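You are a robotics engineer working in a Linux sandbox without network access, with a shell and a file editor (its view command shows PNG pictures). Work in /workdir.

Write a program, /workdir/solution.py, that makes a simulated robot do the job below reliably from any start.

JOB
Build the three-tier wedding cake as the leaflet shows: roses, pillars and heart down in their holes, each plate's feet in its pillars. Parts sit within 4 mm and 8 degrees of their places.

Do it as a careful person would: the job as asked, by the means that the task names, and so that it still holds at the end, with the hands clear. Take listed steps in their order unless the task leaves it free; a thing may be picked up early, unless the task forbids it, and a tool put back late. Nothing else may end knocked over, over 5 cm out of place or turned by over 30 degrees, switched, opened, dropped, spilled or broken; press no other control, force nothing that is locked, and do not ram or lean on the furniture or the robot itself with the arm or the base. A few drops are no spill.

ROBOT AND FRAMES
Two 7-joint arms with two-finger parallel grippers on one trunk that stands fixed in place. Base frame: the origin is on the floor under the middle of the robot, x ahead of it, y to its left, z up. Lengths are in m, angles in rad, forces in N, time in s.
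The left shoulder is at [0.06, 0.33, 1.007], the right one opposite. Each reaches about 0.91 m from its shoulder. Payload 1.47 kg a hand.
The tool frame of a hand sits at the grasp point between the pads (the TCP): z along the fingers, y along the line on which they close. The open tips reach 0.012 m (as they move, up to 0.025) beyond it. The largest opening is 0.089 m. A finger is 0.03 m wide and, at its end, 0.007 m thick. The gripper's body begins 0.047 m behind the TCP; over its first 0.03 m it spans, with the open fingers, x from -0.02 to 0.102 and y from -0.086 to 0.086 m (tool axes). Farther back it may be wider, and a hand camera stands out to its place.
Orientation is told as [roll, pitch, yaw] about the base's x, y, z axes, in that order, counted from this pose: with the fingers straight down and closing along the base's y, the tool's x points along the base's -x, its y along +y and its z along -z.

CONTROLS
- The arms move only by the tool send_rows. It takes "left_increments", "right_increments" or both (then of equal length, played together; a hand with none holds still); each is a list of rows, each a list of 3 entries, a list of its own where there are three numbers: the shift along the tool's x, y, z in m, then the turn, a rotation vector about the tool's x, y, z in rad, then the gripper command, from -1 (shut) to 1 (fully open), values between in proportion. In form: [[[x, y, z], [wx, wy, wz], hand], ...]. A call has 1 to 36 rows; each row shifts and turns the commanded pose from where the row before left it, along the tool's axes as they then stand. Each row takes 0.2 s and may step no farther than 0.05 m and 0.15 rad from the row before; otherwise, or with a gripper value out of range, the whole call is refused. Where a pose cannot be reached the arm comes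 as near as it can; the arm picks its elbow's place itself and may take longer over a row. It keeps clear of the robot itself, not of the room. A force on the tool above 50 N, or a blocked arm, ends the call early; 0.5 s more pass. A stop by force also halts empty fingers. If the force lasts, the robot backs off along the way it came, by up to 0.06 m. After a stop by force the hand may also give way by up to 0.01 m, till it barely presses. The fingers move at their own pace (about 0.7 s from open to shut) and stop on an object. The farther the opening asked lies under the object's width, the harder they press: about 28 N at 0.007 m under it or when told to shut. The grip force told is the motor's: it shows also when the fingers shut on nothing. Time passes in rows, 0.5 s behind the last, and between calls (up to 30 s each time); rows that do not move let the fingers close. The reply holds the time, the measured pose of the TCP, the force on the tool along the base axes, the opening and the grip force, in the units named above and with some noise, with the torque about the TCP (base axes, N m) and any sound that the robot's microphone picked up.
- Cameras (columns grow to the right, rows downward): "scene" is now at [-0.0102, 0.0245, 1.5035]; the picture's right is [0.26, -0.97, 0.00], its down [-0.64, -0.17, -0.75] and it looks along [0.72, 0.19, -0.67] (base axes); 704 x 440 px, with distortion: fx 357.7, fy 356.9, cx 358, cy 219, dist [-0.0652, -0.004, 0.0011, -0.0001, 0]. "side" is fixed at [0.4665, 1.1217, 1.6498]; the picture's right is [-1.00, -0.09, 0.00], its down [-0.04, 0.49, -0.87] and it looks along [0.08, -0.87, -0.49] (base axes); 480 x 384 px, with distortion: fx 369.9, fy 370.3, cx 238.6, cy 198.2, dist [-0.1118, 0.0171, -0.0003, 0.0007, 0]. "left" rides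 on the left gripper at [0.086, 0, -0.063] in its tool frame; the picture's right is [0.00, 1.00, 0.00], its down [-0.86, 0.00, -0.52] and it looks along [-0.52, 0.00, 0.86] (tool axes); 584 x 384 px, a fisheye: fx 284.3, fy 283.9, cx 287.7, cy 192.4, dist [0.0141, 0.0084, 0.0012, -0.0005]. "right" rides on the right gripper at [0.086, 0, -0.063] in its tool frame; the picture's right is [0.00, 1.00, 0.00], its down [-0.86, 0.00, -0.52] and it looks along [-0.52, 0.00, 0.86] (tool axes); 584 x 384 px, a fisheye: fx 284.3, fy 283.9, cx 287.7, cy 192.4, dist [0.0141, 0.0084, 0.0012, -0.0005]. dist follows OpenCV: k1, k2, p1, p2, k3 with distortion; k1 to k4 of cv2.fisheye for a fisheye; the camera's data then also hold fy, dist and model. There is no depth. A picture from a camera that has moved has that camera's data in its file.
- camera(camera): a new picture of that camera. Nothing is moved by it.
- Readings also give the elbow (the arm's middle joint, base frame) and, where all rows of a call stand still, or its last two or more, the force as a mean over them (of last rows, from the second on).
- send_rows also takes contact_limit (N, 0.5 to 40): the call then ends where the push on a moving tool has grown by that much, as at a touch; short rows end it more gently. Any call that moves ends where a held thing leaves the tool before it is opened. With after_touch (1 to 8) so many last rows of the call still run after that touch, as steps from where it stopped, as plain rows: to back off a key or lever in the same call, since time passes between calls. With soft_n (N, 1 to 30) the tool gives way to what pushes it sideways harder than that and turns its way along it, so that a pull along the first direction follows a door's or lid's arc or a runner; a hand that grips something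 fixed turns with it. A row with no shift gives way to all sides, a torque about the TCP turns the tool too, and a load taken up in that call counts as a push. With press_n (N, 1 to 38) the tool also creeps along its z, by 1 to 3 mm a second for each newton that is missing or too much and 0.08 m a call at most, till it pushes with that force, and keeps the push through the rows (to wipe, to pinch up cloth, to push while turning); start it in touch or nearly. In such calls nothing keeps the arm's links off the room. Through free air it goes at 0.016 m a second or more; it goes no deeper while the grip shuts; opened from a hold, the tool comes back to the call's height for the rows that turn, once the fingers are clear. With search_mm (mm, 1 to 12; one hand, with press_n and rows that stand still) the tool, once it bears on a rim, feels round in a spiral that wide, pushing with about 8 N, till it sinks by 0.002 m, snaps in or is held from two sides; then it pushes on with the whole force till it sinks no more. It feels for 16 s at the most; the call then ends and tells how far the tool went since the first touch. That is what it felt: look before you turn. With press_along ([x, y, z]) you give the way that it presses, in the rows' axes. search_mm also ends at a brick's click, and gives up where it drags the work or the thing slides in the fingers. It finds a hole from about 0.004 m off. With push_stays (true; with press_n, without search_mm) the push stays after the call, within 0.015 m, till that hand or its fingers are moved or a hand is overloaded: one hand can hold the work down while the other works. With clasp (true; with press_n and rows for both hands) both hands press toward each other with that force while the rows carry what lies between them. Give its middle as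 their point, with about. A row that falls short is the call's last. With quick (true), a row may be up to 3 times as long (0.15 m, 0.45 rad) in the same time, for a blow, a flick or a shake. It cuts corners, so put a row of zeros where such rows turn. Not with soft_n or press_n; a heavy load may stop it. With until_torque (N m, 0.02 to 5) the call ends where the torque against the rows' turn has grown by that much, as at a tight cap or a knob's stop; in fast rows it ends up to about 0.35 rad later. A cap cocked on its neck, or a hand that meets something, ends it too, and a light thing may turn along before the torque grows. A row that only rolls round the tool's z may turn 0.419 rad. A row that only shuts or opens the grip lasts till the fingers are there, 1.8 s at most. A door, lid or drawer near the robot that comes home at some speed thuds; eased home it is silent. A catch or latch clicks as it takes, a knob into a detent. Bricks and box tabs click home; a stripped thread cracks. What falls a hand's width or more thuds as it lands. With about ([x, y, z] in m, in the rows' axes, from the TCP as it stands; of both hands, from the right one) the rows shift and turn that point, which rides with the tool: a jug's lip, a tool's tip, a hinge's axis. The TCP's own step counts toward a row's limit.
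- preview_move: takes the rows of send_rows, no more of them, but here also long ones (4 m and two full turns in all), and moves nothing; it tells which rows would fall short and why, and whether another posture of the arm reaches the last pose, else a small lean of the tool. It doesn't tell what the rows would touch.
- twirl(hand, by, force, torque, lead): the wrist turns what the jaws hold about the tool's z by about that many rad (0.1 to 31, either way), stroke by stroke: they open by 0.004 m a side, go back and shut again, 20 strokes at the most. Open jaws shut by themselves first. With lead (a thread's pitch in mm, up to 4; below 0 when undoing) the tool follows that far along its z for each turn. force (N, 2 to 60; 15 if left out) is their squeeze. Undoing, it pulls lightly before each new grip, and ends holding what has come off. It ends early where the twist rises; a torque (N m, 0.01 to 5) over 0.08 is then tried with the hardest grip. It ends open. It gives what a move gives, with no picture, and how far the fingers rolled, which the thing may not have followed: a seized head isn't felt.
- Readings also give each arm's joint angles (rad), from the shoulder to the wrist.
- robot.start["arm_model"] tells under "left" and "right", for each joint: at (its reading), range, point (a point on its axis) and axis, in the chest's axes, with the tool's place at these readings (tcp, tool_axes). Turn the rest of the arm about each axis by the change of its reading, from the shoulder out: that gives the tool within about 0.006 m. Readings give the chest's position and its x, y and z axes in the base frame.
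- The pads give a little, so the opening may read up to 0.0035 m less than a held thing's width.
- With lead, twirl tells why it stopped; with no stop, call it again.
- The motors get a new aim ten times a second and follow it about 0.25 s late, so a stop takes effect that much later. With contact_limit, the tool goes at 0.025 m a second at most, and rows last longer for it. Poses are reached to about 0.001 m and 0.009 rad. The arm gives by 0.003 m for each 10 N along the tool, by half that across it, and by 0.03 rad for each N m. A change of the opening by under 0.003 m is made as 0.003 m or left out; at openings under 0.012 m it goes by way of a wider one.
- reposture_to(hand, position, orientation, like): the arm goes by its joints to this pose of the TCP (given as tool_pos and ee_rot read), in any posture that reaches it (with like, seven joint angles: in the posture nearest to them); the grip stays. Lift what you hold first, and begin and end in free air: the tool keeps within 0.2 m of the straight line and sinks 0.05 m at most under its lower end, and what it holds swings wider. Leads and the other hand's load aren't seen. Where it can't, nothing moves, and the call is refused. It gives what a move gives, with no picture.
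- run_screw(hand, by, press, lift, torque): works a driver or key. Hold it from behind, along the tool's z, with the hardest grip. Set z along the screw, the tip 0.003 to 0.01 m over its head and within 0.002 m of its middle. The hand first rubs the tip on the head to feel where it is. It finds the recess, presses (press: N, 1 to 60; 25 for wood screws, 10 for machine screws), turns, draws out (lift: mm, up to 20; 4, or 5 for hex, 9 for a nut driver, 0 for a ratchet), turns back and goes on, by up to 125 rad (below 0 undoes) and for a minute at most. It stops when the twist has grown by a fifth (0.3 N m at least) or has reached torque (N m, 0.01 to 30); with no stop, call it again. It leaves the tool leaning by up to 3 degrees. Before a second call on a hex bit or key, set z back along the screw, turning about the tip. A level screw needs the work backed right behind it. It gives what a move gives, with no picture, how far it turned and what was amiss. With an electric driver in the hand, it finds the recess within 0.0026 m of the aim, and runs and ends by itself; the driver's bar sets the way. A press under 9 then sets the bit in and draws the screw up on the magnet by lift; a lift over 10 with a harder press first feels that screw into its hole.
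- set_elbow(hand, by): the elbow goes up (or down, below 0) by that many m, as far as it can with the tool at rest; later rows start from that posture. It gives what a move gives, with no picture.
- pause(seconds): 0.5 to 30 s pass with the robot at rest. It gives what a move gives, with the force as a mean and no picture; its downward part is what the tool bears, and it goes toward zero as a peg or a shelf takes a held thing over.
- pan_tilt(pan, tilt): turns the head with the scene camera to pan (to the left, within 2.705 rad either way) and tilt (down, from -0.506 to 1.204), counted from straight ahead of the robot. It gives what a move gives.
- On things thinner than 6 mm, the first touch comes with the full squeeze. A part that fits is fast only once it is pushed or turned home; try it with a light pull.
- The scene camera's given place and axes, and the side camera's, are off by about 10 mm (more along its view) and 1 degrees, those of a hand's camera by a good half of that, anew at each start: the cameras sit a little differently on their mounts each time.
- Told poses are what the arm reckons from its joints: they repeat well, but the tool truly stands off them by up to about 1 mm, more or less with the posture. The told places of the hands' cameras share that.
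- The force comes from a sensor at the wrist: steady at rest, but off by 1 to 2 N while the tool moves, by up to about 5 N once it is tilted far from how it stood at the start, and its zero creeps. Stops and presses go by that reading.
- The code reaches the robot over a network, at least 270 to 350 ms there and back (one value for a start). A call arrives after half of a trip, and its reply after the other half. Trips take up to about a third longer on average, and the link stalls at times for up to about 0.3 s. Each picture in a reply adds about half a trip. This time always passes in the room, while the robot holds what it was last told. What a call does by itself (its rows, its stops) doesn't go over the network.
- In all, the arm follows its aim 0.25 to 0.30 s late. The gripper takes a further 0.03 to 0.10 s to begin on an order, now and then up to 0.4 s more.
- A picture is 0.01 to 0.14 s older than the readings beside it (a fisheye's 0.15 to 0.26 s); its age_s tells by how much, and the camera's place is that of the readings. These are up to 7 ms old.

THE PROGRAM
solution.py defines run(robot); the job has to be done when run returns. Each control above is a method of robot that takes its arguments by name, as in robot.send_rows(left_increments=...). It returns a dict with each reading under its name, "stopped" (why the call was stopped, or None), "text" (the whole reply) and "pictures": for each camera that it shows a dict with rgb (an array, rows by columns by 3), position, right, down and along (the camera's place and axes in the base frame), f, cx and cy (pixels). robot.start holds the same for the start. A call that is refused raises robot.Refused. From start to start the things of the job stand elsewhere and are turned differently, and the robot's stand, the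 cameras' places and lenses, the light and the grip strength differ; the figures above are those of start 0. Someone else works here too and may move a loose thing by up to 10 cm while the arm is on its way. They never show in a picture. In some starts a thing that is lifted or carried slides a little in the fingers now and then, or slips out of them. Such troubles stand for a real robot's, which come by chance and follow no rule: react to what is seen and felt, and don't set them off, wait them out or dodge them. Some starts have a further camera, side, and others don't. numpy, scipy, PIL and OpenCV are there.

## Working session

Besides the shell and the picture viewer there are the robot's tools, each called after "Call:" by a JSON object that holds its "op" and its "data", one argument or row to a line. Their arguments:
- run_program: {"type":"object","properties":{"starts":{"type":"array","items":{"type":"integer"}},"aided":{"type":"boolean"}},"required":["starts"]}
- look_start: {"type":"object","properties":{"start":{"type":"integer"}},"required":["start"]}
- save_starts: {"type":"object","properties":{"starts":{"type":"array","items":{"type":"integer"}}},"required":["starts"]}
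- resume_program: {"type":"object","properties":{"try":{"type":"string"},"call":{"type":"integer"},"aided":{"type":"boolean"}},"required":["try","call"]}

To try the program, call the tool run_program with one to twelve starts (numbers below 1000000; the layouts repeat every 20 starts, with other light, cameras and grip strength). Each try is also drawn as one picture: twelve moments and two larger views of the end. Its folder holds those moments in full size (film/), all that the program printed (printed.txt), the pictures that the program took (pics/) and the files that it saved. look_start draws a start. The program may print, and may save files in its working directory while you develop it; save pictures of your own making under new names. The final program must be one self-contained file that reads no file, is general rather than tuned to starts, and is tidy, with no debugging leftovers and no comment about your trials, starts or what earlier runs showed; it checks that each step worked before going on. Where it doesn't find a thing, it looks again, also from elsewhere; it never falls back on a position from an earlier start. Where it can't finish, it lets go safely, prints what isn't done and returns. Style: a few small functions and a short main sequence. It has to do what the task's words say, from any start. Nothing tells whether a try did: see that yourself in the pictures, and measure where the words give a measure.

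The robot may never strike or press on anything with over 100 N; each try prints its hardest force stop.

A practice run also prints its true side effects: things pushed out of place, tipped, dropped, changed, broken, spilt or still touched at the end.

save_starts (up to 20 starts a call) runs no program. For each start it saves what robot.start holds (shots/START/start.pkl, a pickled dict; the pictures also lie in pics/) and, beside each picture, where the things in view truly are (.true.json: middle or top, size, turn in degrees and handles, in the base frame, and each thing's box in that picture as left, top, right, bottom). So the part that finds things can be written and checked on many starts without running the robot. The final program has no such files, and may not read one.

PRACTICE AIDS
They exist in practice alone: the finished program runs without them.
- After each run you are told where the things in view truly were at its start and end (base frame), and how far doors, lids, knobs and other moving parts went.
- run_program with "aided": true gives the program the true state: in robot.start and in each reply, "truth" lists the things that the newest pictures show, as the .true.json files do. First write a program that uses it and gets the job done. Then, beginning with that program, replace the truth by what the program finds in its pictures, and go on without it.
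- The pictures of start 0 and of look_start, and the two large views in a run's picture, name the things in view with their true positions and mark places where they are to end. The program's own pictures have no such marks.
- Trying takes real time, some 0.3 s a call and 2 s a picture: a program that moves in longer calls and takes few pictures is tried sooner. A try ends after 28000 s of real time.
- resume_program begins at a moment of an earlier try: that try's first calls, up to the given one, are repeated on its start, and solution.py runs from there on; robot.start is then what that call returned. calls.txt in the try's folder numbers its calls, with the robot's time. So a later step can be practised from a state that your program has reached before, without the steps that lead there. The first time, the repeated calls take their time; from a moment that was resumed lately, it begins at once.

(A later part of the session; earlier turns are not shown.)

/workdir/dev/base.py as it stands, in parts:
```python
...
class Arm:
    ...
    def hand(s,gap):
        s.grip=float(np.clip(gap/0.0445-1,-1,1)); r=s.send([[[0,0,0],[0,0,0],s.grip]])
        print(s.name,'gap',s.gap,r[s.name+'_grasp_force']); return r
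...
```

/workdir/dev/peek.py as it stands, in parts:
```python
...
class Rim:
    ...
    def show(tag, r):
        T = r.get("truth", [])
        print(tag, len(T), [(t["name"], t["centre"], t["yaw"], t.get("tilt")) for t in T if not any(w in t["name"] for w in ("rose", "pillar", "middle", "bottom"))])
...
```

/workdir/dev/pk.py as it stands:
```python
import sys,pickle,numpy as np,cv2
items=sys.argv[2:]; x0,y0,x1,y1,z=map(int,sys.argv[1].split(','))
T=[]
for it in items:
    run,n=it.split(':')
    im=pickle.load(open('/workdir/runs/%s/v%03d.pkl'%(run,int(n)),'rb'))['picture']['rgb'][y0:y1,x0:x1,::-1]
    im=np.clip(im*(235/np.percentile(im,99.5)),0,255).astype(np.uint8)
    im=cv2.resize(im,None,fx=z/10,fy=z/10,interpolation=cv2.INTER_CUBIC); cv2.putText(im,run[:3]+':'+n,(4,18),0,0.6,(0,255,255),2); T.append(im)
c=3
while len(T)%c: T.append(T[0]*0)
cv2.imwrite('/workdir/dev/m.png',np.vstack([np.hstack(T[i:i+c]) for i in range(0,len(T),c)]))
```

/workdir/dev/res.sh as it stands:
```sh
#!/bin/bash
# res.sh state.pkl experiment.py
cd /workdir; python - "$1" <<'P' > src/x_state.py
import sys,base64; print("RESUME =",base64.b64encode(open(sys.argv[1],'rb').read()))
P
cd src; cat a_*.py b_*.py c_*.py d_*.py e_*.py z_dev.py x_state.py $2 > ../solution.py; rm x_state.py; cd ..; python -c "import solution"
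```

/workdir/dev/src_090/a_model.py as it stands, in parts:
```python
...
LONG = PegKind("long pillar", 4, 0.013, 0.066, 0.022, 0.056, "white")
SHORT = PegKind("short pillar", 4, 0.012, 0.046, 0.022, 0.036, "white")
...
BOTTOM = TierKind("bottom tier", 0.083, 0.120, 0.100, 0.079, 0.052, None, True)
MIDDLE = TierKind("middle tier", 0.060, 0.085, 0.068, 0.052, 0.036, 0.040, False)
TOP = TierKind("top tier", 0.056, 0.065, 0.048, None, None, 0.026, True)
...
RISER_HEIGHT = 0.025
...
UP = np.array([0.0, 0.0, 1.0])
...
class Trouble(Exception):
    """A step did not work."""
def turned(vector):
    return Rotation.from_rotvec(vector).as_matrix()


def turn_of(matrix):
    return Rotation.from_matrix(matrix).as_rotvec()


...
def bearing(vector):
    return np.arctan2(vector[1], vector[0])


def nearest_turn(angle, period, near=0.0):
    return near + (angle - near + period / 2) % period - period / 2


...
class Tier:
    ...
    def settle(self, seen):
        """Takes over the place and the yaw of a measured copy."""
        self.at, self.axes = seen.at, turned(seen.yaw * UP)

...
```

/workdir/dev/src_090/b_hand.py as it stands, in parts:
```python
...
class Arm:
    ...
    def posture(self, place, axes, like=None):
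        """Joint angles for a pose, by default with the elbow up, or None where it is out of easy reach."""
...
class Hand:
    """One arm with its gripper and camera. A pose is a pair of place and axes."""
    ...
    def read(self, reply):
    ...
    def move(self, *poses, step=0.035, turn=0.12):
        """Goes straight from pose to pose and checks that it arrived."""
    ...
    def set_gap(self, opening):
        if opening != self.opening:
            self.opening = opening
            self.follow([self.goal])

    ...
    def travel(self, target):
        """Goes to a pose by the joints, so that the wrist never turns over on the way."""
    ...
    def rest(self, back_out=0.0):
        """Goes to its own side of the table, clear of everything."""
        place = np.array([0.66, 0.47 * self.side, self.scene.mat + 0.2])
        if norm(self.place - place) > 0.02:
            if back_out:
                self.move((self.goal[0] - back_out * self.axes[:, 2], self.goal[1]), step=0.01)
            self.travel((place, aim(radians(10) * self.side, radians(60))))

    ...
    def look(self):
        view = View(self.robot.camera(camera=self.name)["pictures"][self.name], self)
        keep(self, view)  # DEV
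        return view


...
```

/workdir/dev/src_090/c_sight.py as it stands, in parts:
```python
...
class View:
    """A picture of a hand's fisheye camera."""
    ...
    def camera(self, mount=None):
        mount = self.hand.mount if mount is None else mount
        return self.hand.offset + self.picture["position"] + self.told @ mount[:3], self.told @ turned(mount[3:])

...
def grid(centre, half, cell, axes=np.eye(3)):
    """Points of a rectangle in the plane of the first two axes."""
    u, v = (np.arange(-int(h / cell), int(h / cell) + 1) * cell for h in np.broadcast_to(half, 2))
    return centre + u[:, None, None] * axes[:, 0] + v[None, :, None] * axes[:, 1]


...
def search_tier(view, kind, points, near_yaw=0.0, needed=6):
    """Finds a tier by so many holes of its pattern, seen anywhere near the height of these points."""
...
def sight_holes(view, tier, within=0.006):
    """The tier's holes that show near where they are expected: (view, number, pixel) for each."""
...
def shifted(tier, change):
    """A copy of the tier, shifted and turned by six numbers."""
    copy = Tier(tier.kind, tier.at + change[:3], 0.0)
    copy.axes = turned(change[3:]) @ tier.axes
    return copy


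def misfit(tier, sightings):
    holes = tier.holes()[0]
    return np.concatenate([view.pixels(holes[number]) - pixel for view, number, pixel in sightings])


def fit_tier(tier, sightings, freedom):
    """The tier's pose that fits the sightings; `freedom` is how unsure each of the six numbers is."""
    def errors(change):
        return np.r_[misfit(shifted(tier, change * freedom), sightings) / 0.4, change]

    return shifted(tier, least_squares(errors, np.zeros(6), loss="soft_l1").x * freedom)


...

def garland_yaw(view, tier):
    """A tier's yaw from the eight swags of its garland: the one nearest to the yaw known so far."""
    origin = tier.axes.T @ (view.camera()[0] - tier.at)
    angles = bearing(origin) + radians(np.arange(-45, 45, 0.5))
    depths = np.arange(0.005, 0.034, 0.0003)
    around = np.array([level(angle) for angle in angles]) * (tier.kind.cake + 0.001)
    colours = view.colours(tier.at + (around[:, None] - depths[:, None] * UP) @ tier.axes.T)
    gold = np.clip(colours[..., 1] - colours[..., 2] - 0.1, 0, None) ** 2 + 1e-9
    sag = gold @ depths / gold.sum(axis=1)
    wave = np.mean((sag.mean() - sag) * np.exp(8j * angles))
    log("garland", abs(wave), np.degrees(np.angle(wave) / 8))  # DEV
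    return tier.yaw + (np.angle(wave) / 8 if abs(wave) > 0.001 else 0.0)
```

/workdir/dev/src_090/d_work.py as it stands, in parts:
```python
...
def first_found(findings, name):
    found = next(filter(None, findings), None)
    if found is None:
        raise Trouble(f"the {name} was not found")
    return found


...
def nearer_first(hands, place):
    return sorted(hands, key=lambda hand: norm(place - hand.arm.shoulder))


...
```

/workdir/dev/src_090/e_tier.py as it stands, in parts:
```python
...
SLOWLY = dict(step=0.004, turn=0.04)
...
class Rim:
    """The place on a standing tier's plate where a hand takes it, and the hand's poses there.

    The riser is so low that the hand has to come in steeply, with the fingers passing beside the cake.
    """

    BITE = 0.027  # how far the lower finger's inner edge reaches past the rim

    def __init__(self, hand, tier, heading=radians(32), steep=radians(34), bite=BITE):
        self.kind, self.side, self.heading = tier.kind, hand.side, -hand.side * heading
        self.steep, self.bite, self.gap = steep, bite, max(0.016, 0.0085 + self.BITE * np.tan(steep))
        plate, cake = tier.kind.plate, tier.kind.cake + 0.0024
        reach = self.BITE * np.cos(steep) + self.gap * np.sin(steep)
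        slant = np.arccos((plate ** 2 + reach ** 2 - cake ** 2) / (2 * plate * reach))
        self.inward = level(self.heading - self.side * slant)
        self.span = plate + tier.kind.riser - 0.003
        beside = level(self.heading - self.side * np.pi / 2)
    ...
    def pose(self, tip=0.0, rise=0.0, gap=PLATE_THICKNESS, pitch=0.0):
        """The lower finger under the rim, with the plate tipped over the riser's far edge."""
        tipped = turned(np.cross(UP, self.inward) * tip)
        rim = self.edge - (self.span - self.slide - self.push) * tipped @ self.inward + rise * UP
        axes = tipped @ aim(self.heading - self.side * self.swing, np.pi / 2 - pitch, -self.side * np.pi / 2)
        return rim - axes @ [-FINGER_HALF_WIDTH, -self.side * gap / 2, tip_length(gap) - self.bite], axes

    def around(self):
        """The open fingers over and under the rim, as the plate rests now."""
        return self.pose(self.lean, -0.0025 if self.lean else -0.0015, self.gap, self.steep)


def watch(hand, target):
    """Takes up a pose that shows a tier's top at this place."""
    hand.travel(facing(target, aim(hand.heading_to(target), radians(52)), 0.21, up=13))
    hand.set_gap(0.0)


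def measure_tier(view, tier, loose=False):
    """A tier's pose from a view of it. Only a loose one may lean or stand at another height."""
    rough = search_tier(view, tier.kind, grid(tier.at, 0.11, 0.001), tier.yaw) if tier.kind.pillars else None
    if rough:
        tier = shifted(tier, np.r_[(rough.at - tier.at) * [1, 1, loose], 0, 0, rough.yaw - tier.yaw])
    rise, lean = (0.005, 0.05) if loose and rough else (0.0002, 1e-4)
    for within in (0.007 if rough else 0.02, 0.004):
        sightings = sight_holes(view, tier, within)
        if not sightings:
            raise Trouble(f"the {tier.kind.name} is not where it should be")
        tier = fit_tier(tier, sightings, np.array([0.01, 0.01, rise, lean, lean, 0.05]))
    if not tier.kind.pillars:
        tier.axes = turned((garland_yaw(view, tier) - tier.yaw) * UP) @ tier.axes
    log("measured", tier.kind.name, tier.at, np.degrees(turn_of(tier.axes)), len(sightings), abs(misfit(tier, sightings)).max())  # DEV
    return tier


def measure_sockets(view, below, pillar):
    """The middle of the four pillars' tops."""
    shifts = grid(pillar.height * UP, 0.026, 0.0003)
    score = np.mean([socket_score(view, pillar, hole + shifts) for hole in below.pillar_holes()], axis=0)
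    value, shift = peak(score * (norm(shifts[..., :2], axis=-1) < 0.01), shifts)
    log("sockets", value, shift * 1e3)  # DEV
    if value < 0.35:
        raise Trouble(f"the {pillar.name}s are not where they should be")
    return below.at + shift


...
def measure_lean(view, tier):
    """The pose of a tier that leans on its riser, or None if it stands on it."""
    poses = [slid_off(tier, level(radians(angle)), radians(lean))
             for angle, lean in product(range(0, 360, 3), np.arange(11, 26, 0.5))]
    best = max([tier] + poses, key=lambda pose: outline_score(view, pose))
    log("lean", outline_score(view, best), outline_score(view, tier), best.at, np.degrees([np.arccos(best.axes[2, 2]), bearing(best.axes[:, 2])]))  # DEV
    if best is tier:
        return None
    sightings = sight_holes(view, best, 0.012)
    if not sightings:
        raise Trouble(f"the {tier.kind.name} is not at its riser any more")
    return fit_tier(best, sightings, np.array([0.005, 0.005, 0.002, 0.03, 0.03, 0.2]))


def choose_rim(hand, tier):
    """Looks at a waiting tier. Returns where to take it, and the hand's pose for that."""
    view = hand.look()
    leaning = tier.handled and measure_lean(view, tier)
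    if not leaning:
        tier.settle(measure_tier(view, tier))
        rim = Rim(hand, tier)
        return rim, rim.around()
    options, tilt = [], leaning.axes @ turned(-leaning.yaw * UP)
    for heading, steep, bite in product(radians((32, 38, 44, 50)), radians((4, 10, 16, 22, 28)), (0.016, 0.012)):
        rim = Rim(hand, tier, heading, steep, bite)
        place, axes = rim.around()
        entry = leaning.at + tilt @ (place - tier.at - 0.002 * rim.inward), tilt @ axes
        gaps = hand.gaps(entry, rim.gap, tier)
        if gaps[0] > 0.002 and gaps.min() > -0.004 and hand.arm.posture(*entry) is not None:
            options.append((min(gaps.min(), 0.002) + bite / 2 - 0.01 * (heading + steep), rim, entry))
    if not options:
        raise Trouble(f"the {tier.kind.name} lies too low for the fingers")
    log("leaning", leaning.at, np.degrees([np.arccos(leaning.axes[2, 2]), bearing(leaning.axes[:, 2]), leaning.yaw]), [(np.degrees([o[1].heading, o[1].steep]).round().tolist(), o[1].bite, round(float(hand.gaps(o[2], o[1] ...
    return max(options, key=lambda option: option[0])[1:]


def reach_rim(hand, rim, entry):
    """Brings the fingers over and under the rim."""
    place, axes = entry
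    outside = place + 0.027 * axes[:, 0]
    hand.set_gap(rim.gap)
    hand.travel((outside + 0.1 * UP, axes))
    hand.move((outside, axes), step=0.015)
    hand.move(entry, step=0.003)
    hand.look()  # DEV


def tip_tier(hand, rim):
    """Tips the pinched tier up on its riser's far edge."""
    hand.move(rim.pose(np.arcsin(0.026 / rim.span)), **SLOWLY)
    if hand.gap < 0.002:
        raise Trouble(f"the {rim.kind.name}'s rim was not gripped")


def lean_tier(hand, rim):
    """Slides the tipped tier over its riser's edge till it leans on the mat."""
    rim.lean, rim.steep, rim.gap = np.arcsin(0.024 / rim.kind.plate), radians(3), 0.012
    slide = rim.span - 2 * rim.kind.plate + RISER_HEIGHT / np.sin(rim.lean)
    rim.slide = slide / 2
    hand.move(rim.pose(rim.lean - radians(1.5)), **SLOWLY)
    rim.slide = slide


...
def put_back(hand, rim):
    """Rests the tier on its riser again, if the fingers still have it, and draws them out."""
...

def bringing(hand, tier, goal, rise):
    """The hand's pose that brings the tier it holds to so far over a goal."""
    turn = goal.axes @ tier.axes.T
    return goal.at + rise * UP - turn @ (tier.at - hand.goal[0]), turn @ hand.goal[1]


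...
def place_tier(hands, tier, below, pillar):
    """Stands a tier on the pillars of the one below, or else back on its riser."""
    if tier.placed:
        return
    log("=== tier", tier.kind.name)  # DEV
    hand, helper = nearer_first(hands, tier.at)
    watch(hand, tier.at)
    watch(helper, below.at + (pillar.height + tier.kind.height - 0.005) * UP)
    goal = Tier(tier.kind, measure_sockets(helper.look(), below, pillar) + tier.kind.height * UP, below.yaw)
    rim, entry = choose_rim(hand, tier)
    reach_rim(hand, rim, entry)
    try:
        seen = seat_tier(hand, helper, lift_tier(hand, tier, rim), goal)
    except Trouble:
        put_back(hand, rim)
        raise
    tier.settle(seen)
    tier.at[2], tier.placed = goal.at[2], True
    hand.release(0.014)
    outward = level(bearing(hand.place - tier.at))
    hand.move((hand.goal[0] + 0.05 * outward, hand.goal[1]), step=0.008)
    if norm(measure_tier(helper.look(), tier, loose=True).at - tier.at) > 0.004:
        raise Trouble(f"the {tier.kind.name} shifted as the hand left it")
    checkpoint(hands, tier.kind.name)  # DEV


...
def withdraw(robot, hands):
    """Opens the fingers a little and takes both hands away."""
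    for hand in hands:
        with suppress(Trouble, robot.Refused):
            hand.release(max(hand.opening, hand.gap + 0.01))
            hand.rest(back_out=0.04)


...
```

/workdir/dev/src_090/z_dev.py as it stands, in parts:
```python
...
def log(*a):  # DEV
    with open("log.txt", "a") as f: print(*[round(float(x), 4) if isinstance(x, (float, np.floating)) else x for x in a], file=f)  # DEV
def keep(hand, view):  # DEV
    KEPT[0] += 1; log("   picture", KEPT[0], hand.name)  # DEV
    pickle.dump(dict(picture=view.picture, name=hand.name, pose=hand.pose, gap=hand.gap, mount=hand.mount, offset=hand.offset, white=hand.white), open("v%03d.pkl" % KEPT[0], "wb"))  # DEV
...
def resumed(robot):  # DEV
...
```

```bash
cd /workdir && python - <<'E'
s=open('src/c_sight.py').read()
s=s.replace('''def garland_yaw(view, tier):
    """A tier's yaw from the eight swags of its garland: the one nearest to the yaw known so far."""''','''def garland_turn(view, tier):
    """The least turn about its own axis that brings the eight swags of a tier's garland to where they show."""''')
s=s.replace("    return tier.yaw + (np.angle(wave) / 8 if abs(wave) > 0.001 else 0.0)","    return np.angle(wave) / 8 if abs(wave) > 0.001 else 0.0")
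s=s.replace('''def misfit(tier, sightings):''','''def spun(tier, angle):
    """A copy of the tier, turned about its own axis."""
    return shifted(tier, np.r_[0, 0, 0, angle * tier.axes[:, 2]])


def misfit(tier, sightings):''')
open('src/c_sight.py','w').write(s)

s=open('src/e_tier.py').read()
old=s[s.index('def measure_tier('):s.index('def measure_sockets(')]
new='''def refine_tier(view, tier, within, freedom):
    """A tier's pose from its holes, which show at most so far from where this pose has them."""
    for within in (within, 0.004):
        sightings = sight_holes(view, tier, within)
        if not sightings:
            raise Trouble(f"the {tier.kind.name} is not where it should be")
        tier = fit_tier(tier, sightings, np.array(freedom))
    log("measured", tier.kind.name, tier.at, np.degrees(turn_of(tier.axes)), len(sightings), abs(misfit(tier, sightings)).max())  # DEV
    return tier if tier.kind.pillars else spun(tier, garland_turn(view, tier))


def measure_tier(view, tier, loose=False):
    """A tier's pose from a view of it. Only a loose one may lean or stand at another height."""
    rough = search_tier(view, tier.kind, grid(tier.at, 0.11, 0.001), tier.yaw) if tier.kind.pillars else None
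    if rough:
        tier = shifted(tier, np.r_[(rough.at - tier.at) * [1, 1, loose], 0, 0, rough.yaw - tier.yaw])
    rise, lean = (0.005, 0.05) if loose and rough else (0.0002, 1e-4)
    return refine_tier(view, tier, 0.007 if rough else 0.02, (0.01, 0.01, rise, lean, lean, 0.05))


'''
s=s.replace(old,new)
old=s[s.index('    if best is tier:\n        return None'):s.index('def tip_tier(')]
new='''    if best is tier:
        return None
    spins = [spun(best, radians(angle)) for angle in (0, 15, -15, 30, -30, 45)]
    best = max(spins, key=lambda pose: len(sight_holes(view, pose, 0.012)))
    return refine_tier(view, best, 0.012, (0.005, 0.005, 0.002, 0.03, 0.03, 0.2))


def leaning_rim(hand, tier, leaning, headings=(32, 38, 44, 50), steepest=28):
    """Where to take a leaning tier and the hand's pose for that, or None if there is no room for the fingers."""
    options, tilt = [], leaning.axes @ turned(-leaning.yaw * UP)
    for heading, steep, bite in product(radians(headings), radians(range(4, steepest + 1, 6)), (0.016, 0.012)):
        rim = Rim(hand, tier, heading, steep, bite)
        place, axes = rim.around()
        entry = leaning.at + tilt @ (place - tier.at - 0.002 * rim.inward), tilt @ axes
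        gaps = hand.gaps(entry, rim.gap, tier)
        if gaps[0] > 0.002 and gaps.min() > -0.004 and hand.arm.posture(*entry) is not None:
            merit = min(gaps.min(), 0.002) + bite / 2 - 0.01 * (abs(heading - Rim.HEADING) + steep)
            options.append((merit, (rim, entry)))
    log("leaning", leaning.at, np.degrees([np.arccos(leaning.axes[2, 2]), bearing(leaning.axes[:, 2]), leaning.yaw]), [(np.degrees([o[0].heading, o[0].steep]).round().tolist(), o[0].bite, round(float(hand.gaps(o[1], o[0].gap, tier).min()) * 1e3, 1)) for _, o in sorted(options, key=lambda o: -o[0])[:3]])  # DEV
    return max(options, key=lambda option: option[0], default=(0, None))[1]


def choose_rim(hand, tier):
    """Looks at a waiting tier. Returns where to take it, and the hand's pose for that."""
    view = hand.look()
    leaning = tier.handled and measure_lean(view, tier)
    if leaning:
        return first_found([leaning_rim(hand, tier, leaning)], f"room for the fingers at the {tier.kind.name}")
    tier.settle(measure_tier(view, tier))
    rim = Rim(hand, tier)
    return rim, rim.around()


def reach_rim(hand, rim, entry, start=(0.027, 0.0, 0.0)):
    """Brings the fingers over and under the rim, from a start that is given in the tool's frame."""
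    place, axes = entry
    outside = place + axes @ start
    hand.set_gap(rim.gap)
    hand.travel((outside + 0.1 * UP, axes))
    hand.move((outside, axes), step=0.015)
    hand.move(entry, step=0.003)
    hand.look()  # DEV


'''
s=s.replace(old,new)
s=s.replace('''    BITE = 0.027  # how far the lower finger's inner edge reaches past the rim

    def __init__(self, hand, tier, heading=radians(32), steep=radians(34), bite=BITE):''','''    HEADING = radians(32)  # of the fingers, toward the middle of the table
    BITE = 0.027  # how far the lower finger's inner edge reaches past the rim

    def __init__(self, hand, tier, heading=HEADING, steep=radians(34), bite=BITE):''')
s=s.replace('''        return self.pose(self.lean, -0.0025 if self.lean else -0.0015, self.gap, self.steep)
''','''        return self.pose(self.lean, -0.0025 if self.lean else -0.0015, self.gap, self.steep)

    def slide_off(self):
        """From now on the plate is taken to lean on the riser's far edge and the mat."""
        self.lean, self.steep, self.gap = np.arcsin(0.024 / self.kind.plate), radians(3), 0.012
        self.slide = self.span - 2 * self.kind.plate + RISER_HEIGHT / np.sin(self.lean)

    def propped(self, far_rim=None):
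        """The plate held up high enough to clear the riser, with its far rim here on the mat or where it leans."""
        tip, width = np.arcsin(0.034 / self.kind.plate), 2 * self.kind.plate
        held = self.edge - (self.span - self.slide) * (np.cos(tip) * self.inward - np.sin(tip) * UP)
        if far_rim is None:
            far_rim = self.edge + RISER_HEIGHT * (self.inward / np.tan(self.lean) - UP)
        place, axes = self.pose(tip)
        return place - held + far_rim - width * (np.cos(tip) * self.inward - np.sin(tip) * UP), axes
''')
s=s.replace('''    rim.lean, rim.steep, rim.gap = np.arcsin(0.024 / rim.kind.plate), radians(3), 0.012
    slide = rim.span - 2 * rim.kind.plate + RISER_HEIGHT / np.sin(rim.lean)
    rim.slide = slide / 2
    hand.move(rim.pose(rim.lean - radians(1.5)), **SLOWLY)
    rim.slide = slide
''','''    rim.slide_off()
    rim.slide /= 2
    hand.move(rim.pose(rim.lean - radians(1.5)), **SLOWLY)
    rim.slide *= 2
''')
s=s.replace('''def bringing(hand, tier, goal, rise):''','''def drag_tier(hand, tier, leaning, twist):
    """Drags a fallen tier by its rim till it leans high on its riser, turned by about this twist, and lets go."""
    grip = leaning_rim(hand, tier, leaning, range(-50, 71, 5), 46)
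    rim, entry = first_found([grip], f"room for the fingers at the {tier.kind.name}")
    first = -hand.side * rim.heading
    last = np.clip(nearest_turn(first - hand.side * twist, np.pi / 2, radians(25)), 0, radians(55))
    middle = leaning.at - tier.kind.height * leaning.axes[:, 2]
    poses = [rim.propped(np.r_[middle[:2], hand.scene.mat] + 0.95 * tier.kind.plate * rim.inward)]
    reach_rim(hand, rim, entry, start=(0.0, 0.0, -0.027))
    log("drag", np.degrees([first, last, twist]))  # DEV
    for heading in np.linspace(first, last, 6):
        rim = Rim(hand, tier, heading, rim.steep, rim.bite)
        poses.append(rim)
    try:
        hand.set_gap(0.0)
        hand.look()  # DEV
        hand.move(poses[0], **SLOWLY)
        hand.look()  # DEV
        for rim in poses[1:]:
            rim.slide_off()
        hand.move(*[rim.propped() for rim in poses[1:]], **SLOWLY)
        hand.look()  # DEV
    finally:
        put_back(hand, rim)


def prop_up(hand, tier, yaw):
    """Sees to it that a tier that was let go does not lean too low or too far turned to be taken."""
    for _ in range(3):
        watch(hand, tier.at)
        leaning = measure_lean(hand.look(), tier)
        if not leaning:
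            return
        twist, height = nearest_turn(yaw - leaning.yaw, np.pi / 2), norm(leaning.axes[:2, 2]) * tier.kind.plate
        if abs(twist) < radians(15) and height > 0.021 and leaning_rim(hand, tier, leaning):
            tier.axes = turned((yaw - twist) * UP)
            return
        drag_tier(hand, tier, leaning, twist)


def bringing(hand, tier, goal, rise):''')
s=s.replace('''    hand, helper = nearer_first(hands, tier.at)
    watch(hand, tier.at)
''','''    hand, helper = nearer_first(hands, tier.at)
    if tier.handled:
        prop_up(hand, tier, below.yaw)
    watch(hand, tier.at)
''')
open('src/e_tier.py','w').write(s)
E
cat > src/x24.py <<'E'
_look = Hand.look
def spy(self):
    reply = self.robot.camera(camera=self.name); view = View(reply["pictures"][self.name], self); keep(self, view)
    for t in reply.get("truth", []):
        if WHICH[0] in t["name"]: log("   TRUTH", {k: v for k, v in t.items() if k not in ("name", "box", "size")})
    return view
Hand.look = spy
WHICH = [""]
def run(robot):
    hands = resumed(robot); scene = hands[0].scene
    kind, below, pillar = (TOP, MIDDLE, SHORT) if scene.tiers[MIDDLE].placed else (MIDDLE, BOTTOM, LONG)
    WHICH[0] = kind.name.split()[0] + " cake"; tier = scene.tiers[kind]; tier.handled = True
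    for h in hands: h.opening = h.gap; h.rest()
    for attempt in range(2):
        try:
            place_tier(hands, tier, scene.tiers[below], pillar); print("placed"); break
        except (Trouble, robot.Refused) as trouble:
            print("Trouble:", trouble); log("TROUBLE", trouble)
        finally:
            withdraw(robot, hands)
E
dev/res.sh dev/state_068.pkl x24.py; grep -n garland_yaw src/[a-e]_*.py
```

```text
(no output)
```

Call:
{"op": "resume_program", "data": {
  "try": "068_start264805",
  "call": 413,
  "aided": true
}}

```text
start 264805: the program ran to its end; ended at 847 s after 55 calls; force stops 0; side effects: none; picture: runs/091_start264805/film.png
truly, at the start (base frame, m): bottom cake tier middle [0.777, 0.035, 0.779], turned -90.0 degrees; pink sugar rose middle [0.627, -0.37, 0.762], turned -90.0 degrees; pink sugar rose middle [0.627, -0.31, 0.762], turned -90.0 degrees; pink sugar rose middle [0.627, -0.25, 0.762], turned -90.0 degrees; pink sugar rose middle [0.627, -0.19, 0.762], turned -90.0 degrees; large red sugar rose middle [0.627, -0.13, 0.765], turned -90.0 degrees; long pillar middle [0.682, 0.21, 0.783], turned -90.0 degrees; long pillar middle [0.682, 0.272, 0.783], turned -90.0 degrees; long pillar middle [0.682, 0.334, 0.783], turned -90.0 degrees; long pillar middle [0.682, 0.396, 0.783], turned -90.0 degrees; middle cake tier middle [0.822, 0.3, 0.79], turned -90.0 degrees; small yellow sugar rose middle [0.697, -0.37, 0.76], turned -90.0 degrees; small yellow sugar rose middle [0.697, -0.31, 0.76], turned -90.0 degrees; small yellow sugar rose middle [0.697, -0.25, 0.76], turned -90.0 degrees; small yellow sugar rose middle [0.697, -0.19, 0.76], turned -90.0 degrees; short pillar middle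 [0.617, 0.21, 0.773], turned -90.0 degrees
truly, at the end (base frame, m): bottom cake tier middle [0.778, 0.035, 0.779], turned -90.0 degrees; pink sugar rose middle [0.7, 0.034, 0.822], turned -90.0 degrees; pink sugar rose middle [0.779, -0.044, 0.822], turned -91.0 degrees; pink sugar rose middle [0.779, 0.114, 0.822], turned -91.0 degrees; pink sugar rose middle [0.857, 0.035, 0.822], turned -92.0 degrees; long pillar middle [0.815, -0.001, 0.843], turned -90.0 degrees; long pillar middle [0.815, 0.072, 0.843], turned -90.0 degrees; long pillar middle [0.742, -0.002, 0.843], turned -89.0 degrees; long pillar middle [0.742, 0.072, 0.843], turned -90.0 degrees; middle cake tier middle [0.779, 0.035, 0.913], turned -90.0 degrees; small yellow sugar rose middle [0.727, 0.036, 0.945], turned -92.0 degrees; small yellow sugar rose middle [0.779, -0.017, 0.945], turned -92.0 degrees; small yellow sugar rose middle [0.779, 0.087, 0.945], turned -88.0 degrees; small yellow sugar rose middle [0.831, 0.035, 0.945], turned -90.0 degrees; short pillar middle [0.804, 0.01, 0.958], turned -90.0 degrees; short pillar middle [0.804, 0.061, 0.958], turned -70.0 degrees
Trouble: the right arm did not arrive (stopped in row 6 (right hand): the arm was blocked (forearm on something outside); the commanded pose is now the measured one)
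Trouble: the top tier is not where it should be
```

```bash
cd /workdir; grep -v "reposture" runs/091_start264805/log.txt | cut -c1-250 | head -60; python dev/pk.py 0,0,584,384,9 $(for i in $(ls runs/091_start264805/v*.pkl | sed 's/.*\/v0*//; s/.pkl//'); do echo 091_start264805:$i; done)
```

```text
=== tier top tier
right rows 1 at [ 0.7186 -0.2421  0.8883] err [-0.0797 -0.682   0.6345] q [ 0.14  0.5   0.01  2.12  0.04 -0.4  -0.03] F [ 0.2 -0.4 -0.5] gap 0.0 t 759.1 G 20.4 
   picture 1 right
lean 1.2464 -0.1738 [ 0.8129 -0.1323  0.8066] [ 11.5 105. ]
measured top tier [ 0.8144 -0.1324  0.8067] [-11.1259  -2.9098   0.6847] 1 0.0
garland 0.0028 -4.2879
leaning [ 0.8144 -0.1324  0.8067] [ 11.5    105.      -3.2524] [([15.0, 46.0], 0.012, 2.0), ([15.0, 46.0], 0.016, -0.8), ([20.0, 46.0], 0.012, 0.2)]
right rows 1 at [ 0.7187 -0.2415  0.8881] err [0.0602 0.259  0.1173] q [ 0.12  0.5   0.02  2.12  0.02 -0.39 -0.03] F [ 0.3 -0.2 -0.5] gap 0.036 t 762.1 G 0.0 
right rows 1 at [ 0.7771 -0.2117  0.9031] err [ 0.0962 -0.3484  0.2169] q [ 0.53  0.65 -0.35  1.75  0.63  0.01  0.95] F [ 0.2 -0.3 -0.3] gap 0.036 t 766.6 G 0.1 
right rows 7 at [ 0.7779 -0.2108  0.8028] err [ 0.8962  0.5516 -0.0831] q [ 0.33  0.84 -0.08  1.7   0.63 -0.21  0.87] F [ 0.2  0.  -0.1] gap 0.036 t 768.9 G 0.1 
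right rows 9 at [ 0.7961 -0.21    0.784 ] err [-0.0512  0.3455  0.1264] q [ 0.33  0.93 -0.09  1.59  0.62 -0.18  0.89] F [ 0.1 -0.4 -0.4] gap 0.036 t 771.6 G 0.0 
   picture 2 right
drag [15.     18.2743  3.2743]
right rows 1 at [ 0.7974 -0.2084  0.7873] err [1.2744 1.7728 3.3632] q [ 0.33  0.93 -0.08  1.59  0.62 -0.19  0.88] F [-0.2  1.2  2.6] gap 0.006 t 773.3 G 24.1 
   picture 3 right
right rows 13 at [ 0.7916 -0.2013  0.8193] err [0.6528 0.6369 0.7286] q [-0.01  1.05  0.27  1.7   0.03 -0.83  0.86] F [ 0.3 -0.1 -1.1] gap 0.004 t 777.4 G 23.4 
   picture 4 right
right rows 22 at [ 0.8227 -0.2614  0.8183] err [-0.2253 -0.303  -0.2713] q [-0.21  1.13  0.32  1.58 -0.28 -0.71  0.96] F [-0.1 -0.4 -0.6] gap 0.004 t 783.2 G 23.4 
   picture 5 right
right rows 6 at [ 0.8194 -0.2698  0.8025] err [0.7219 2.3144 4.7362] q [-0.29  1.25  0.4   1.51 -0.41 -0.79  1.05] F [ 0.3  0.2 -1.2] gap 0.004 t 785.7 G 22.9 stopped in row 6 (right hand): the arm was blocked (forearm on something outside); the comm
TROUBLE the right arm did not arrive (stopped in row 6 (right hand): the arm was blocked (forearm on something outside); the commanded pose is now the measured one)
left rows 1 at [0.6603 0.4697 0.9386] err [ 0.  -0.1  0. ] q [-0.36  0.33  0.09  2.35 -0.14 -0.59  0.04] F [ 1.2 -0.5  0. ] gap 0.01 t 787.0 G 0.1 
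right rows 1 at [ 0.8194 -0.2699  0.8028] err [ 0.  -0.1  0.3] q [-0.29  1.25  0.4   1.51 -0.41 -0.79  1.05] F [ 0.2  0.  -0.6] gap 0.0139 t 788.3 G 0.5 
right rows 5 at [ 0.7818 -0.2802  0.8121] err [-0.3371  0.0657 -0.4969] q [-0.34  1.14  0.39  1.72 -0.4  -0.89  1.03] F [ 0.3 -0.1 -0.4] gap 0.0139 t 790.1 G 0.0 
right rows 1 at [ 0.6599 -0.47    0.9389] err [-0.118  -0.0174  0.1025] q [-0.39  0.33  0.13  2.36 -0.11 -0.58  0.01] F [ 0.1 -0.2 -0.6] gap 0.0139 t 795.4 G 0.0 
=== tier top tier
right rows 1 at [ 0.7187 -0.2412  0.8883] err [0.0203 0.218  0.6345] q [ 0.1   0.5   0.05  2.12  0.07 -0.39 -0.08] F [ 0.1 -0.1 -0.5] gap 0.0139 t 798.3 G 0.1 
right rows 1 at [ 0.7186 -0.2412  0.8882] err [-0.0898  0.109   0.2173] q [ 0.1   0.5   0.05  2.12  0.07 -0.39 -0.08] F [ 0.  -0.3 -0.6] gap 0.0 t 799.6 G 19.9 
   picture 6 right
lean 0.5009 -0.1037 [ 0.9109 -0.1929  0.8084] [13.5 24. ]
measured top tier [ 0.9108 -0.1987  0.8083] [-3.7683 13.0073 15.6142] 1 0.0001
garland 0.0025 6.937
leaning [ 0.9108 -0.1987  0.8083] [13.5    24.     22.5849] [([30.0, 22.0], 0.016, 6.7), ([35.0, 22.0], 0.016, 5.1), ([20.0, 16.0], 0.016, 2.9)]
right rows 1 at [ 0.7186 -0.2412  0.8882] err [-0.0898  0.109   0.2173] q [ 0.1   0.5   0.05  2.12  0.07 -0.39 -0.08] F [ 0.1 -0.1 -0.6] gap 0.0187 t 803.3 G 0.1 
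right rows 1 at [ 0.7181 -0.2417  0.9167] err [-0.5898 -0.391  -1.2827] q [ 0.11  0.43  0.04  2.13  0.08 -0.32 -0.08] F [-0.1 -0.5 -0.6] gap 0.0187 t 804.5 G 0.0 
right rows 1 at [ 0.8736 -0.2929  0.8885] err [-0.4181  0.083  -0.7538] q [-0.27  0.98  0.45  1.22  0.74  0.27  0.26] F [-0.2 -0.1 -1.1] gap 0.0187 t 809.1 G 0.1 
right rows 7 at [ 0.8748 -0.294   0.7898] err [ 0.7819 -1.017   0.5462] q [-0.3   1.21  0.56  1.13  0.76  0.18  0.08] F [ 0.2 -0.1 -0.4] gap 0.0187 t 811.3 G 0.1 
right rows 10 at [ 0.8934 -0.2811  0.7739] err [0.4958 0.5914 0.2927] q [-0.2   1.31  0.49  0.94  0.71  0.23  0.16] F [ 0.2 -0.1  0. ] gap 0.0187 t 814.2 G 0.1 
   picture 7 right
drag [ 30.       7.4369 -22.5631]
right rows 1 at [ 0.8929 -0.2807  0.7738] err [-0.2521  0.6957  0.0464] q [-0.21  1.31  0.49  0.95  0.71  0.23  0.15] F [ 0.2  0.  -0.4] gap 0.0 t 816.1 G 20.5 
   picture 8 right
right rows 13 at [ 0.8906 -0.265   0.8178] err [-0.4271  0.7769  0.592 ] q [-0.5   1.52  1.22  1.16  0.49 -0.17 -0.68] F [ 0.2 -0.1 -0.3] gap 0.0 t 820.1 G 20.0 
   picture 9 right
right rows 25 at [ 0.8208 -0.2571  0.8167] err [ 0.9248  0.1293 -0.5079] q [-0.53  1.77  1.53  1.49  0.2  -0.94 -0.63] F [ 0.4  0.  -0.6] gap 0.0 t 826.5 G 20.8 
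   picture 10 right
right rows 1 at [ 0.8204 -0.2571  0.8164] err [ 0.0624  0.0646 -0.554 ] q [-0.54  1.77  1.53  1.49  0.2  -0.94 -0.63] F [ 0.3  0.  -0.6] gap 0.012 t 828.2 G 0.0 
right rows 5 at [ 0.8255 -0.2814  0.827 ] err [-0.0322 -0.0183 -0.7034] q [-0.58  1.75  1.54  1.5   0.24 -0.9  -0.68] F [ 0.2 -0.3 -0.6] gap 0.012 t 830.1 G 0.0 
right rows 7 at [ 0.8252 -0.2811  0.9273] err [-0.3161  0.2909 -0.0517] q [-0.59  1.54  1.61  1.52  0.5  -0.95 -0.76] F [ 0.3 -0.1 -0.4] gap 0.012 t 832.3 G 0.0 
right rows 1 at [ 0.7186 -0.2417  0.8875] err [-0.0797 -0.282  -0.1655] q [ 0.12  0.5   0.01  2.12  0.   -0.39 -0.  ] F [ 0.2  0.  -0.4] gap 0.012 t 837.6 G 0.1 
right rows 1 at [ 0.7186 -0.2417  0.8874] err [-0.0398 -0.141  -0.1827] q [ 0.12  0.5   0.01  2.12  0.   -0.39 -0.  ] F [ 0.  -0.1 -0.4] gap 0.0 t 838.8 G 20.4 
   picture 11 right
lean 0.4093 -0.09 [ 0.9091 -0.1891  0.8084] [13.5 27. ]
TROUBLE the top tier is not where it should be
left rows 1 at [0.6602 0.4699 0.9385] err [-0.1  0.1 -0.1] q [-0.36  0.33  0.09  2.35 -0.14 -0.59  0.04] F [ 1.  -0.9 -0.3] gap 0.0199 t 841.3 G 0.0 
right rows 1 at [ 0.7186 -0.2417  0.8874] err [-0.0398 -0.141  -0.1827] q [ 0.12  0.5   0.01  2.12  0.   -0.39 -0.  ] F [ 0.1 -0.1 -0.4] gap 0.01 t 842.5 G 0.0 
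right rows 4 at [ 0.6869 -0.2455  0.9119] err [-0.5102  0.4113 -0.2951] q [ 0.12  0.37  0.01  2.25  0.   -0.39 -0.  ] F [ 0.1 -0.2 -0.6] gap 0.01 t 844.2 G 0.1 
right rows 1 at [ 0.6597 -0.4699  0.9389] err [-0.318   0.0826  0.1025] q [-0.4   0.33  0.13  2.35 -0.11 -0.58  0.01] F [ 0.2 -0.1 -0.5] gap 0.01 t 847.1 G 0.1 
```

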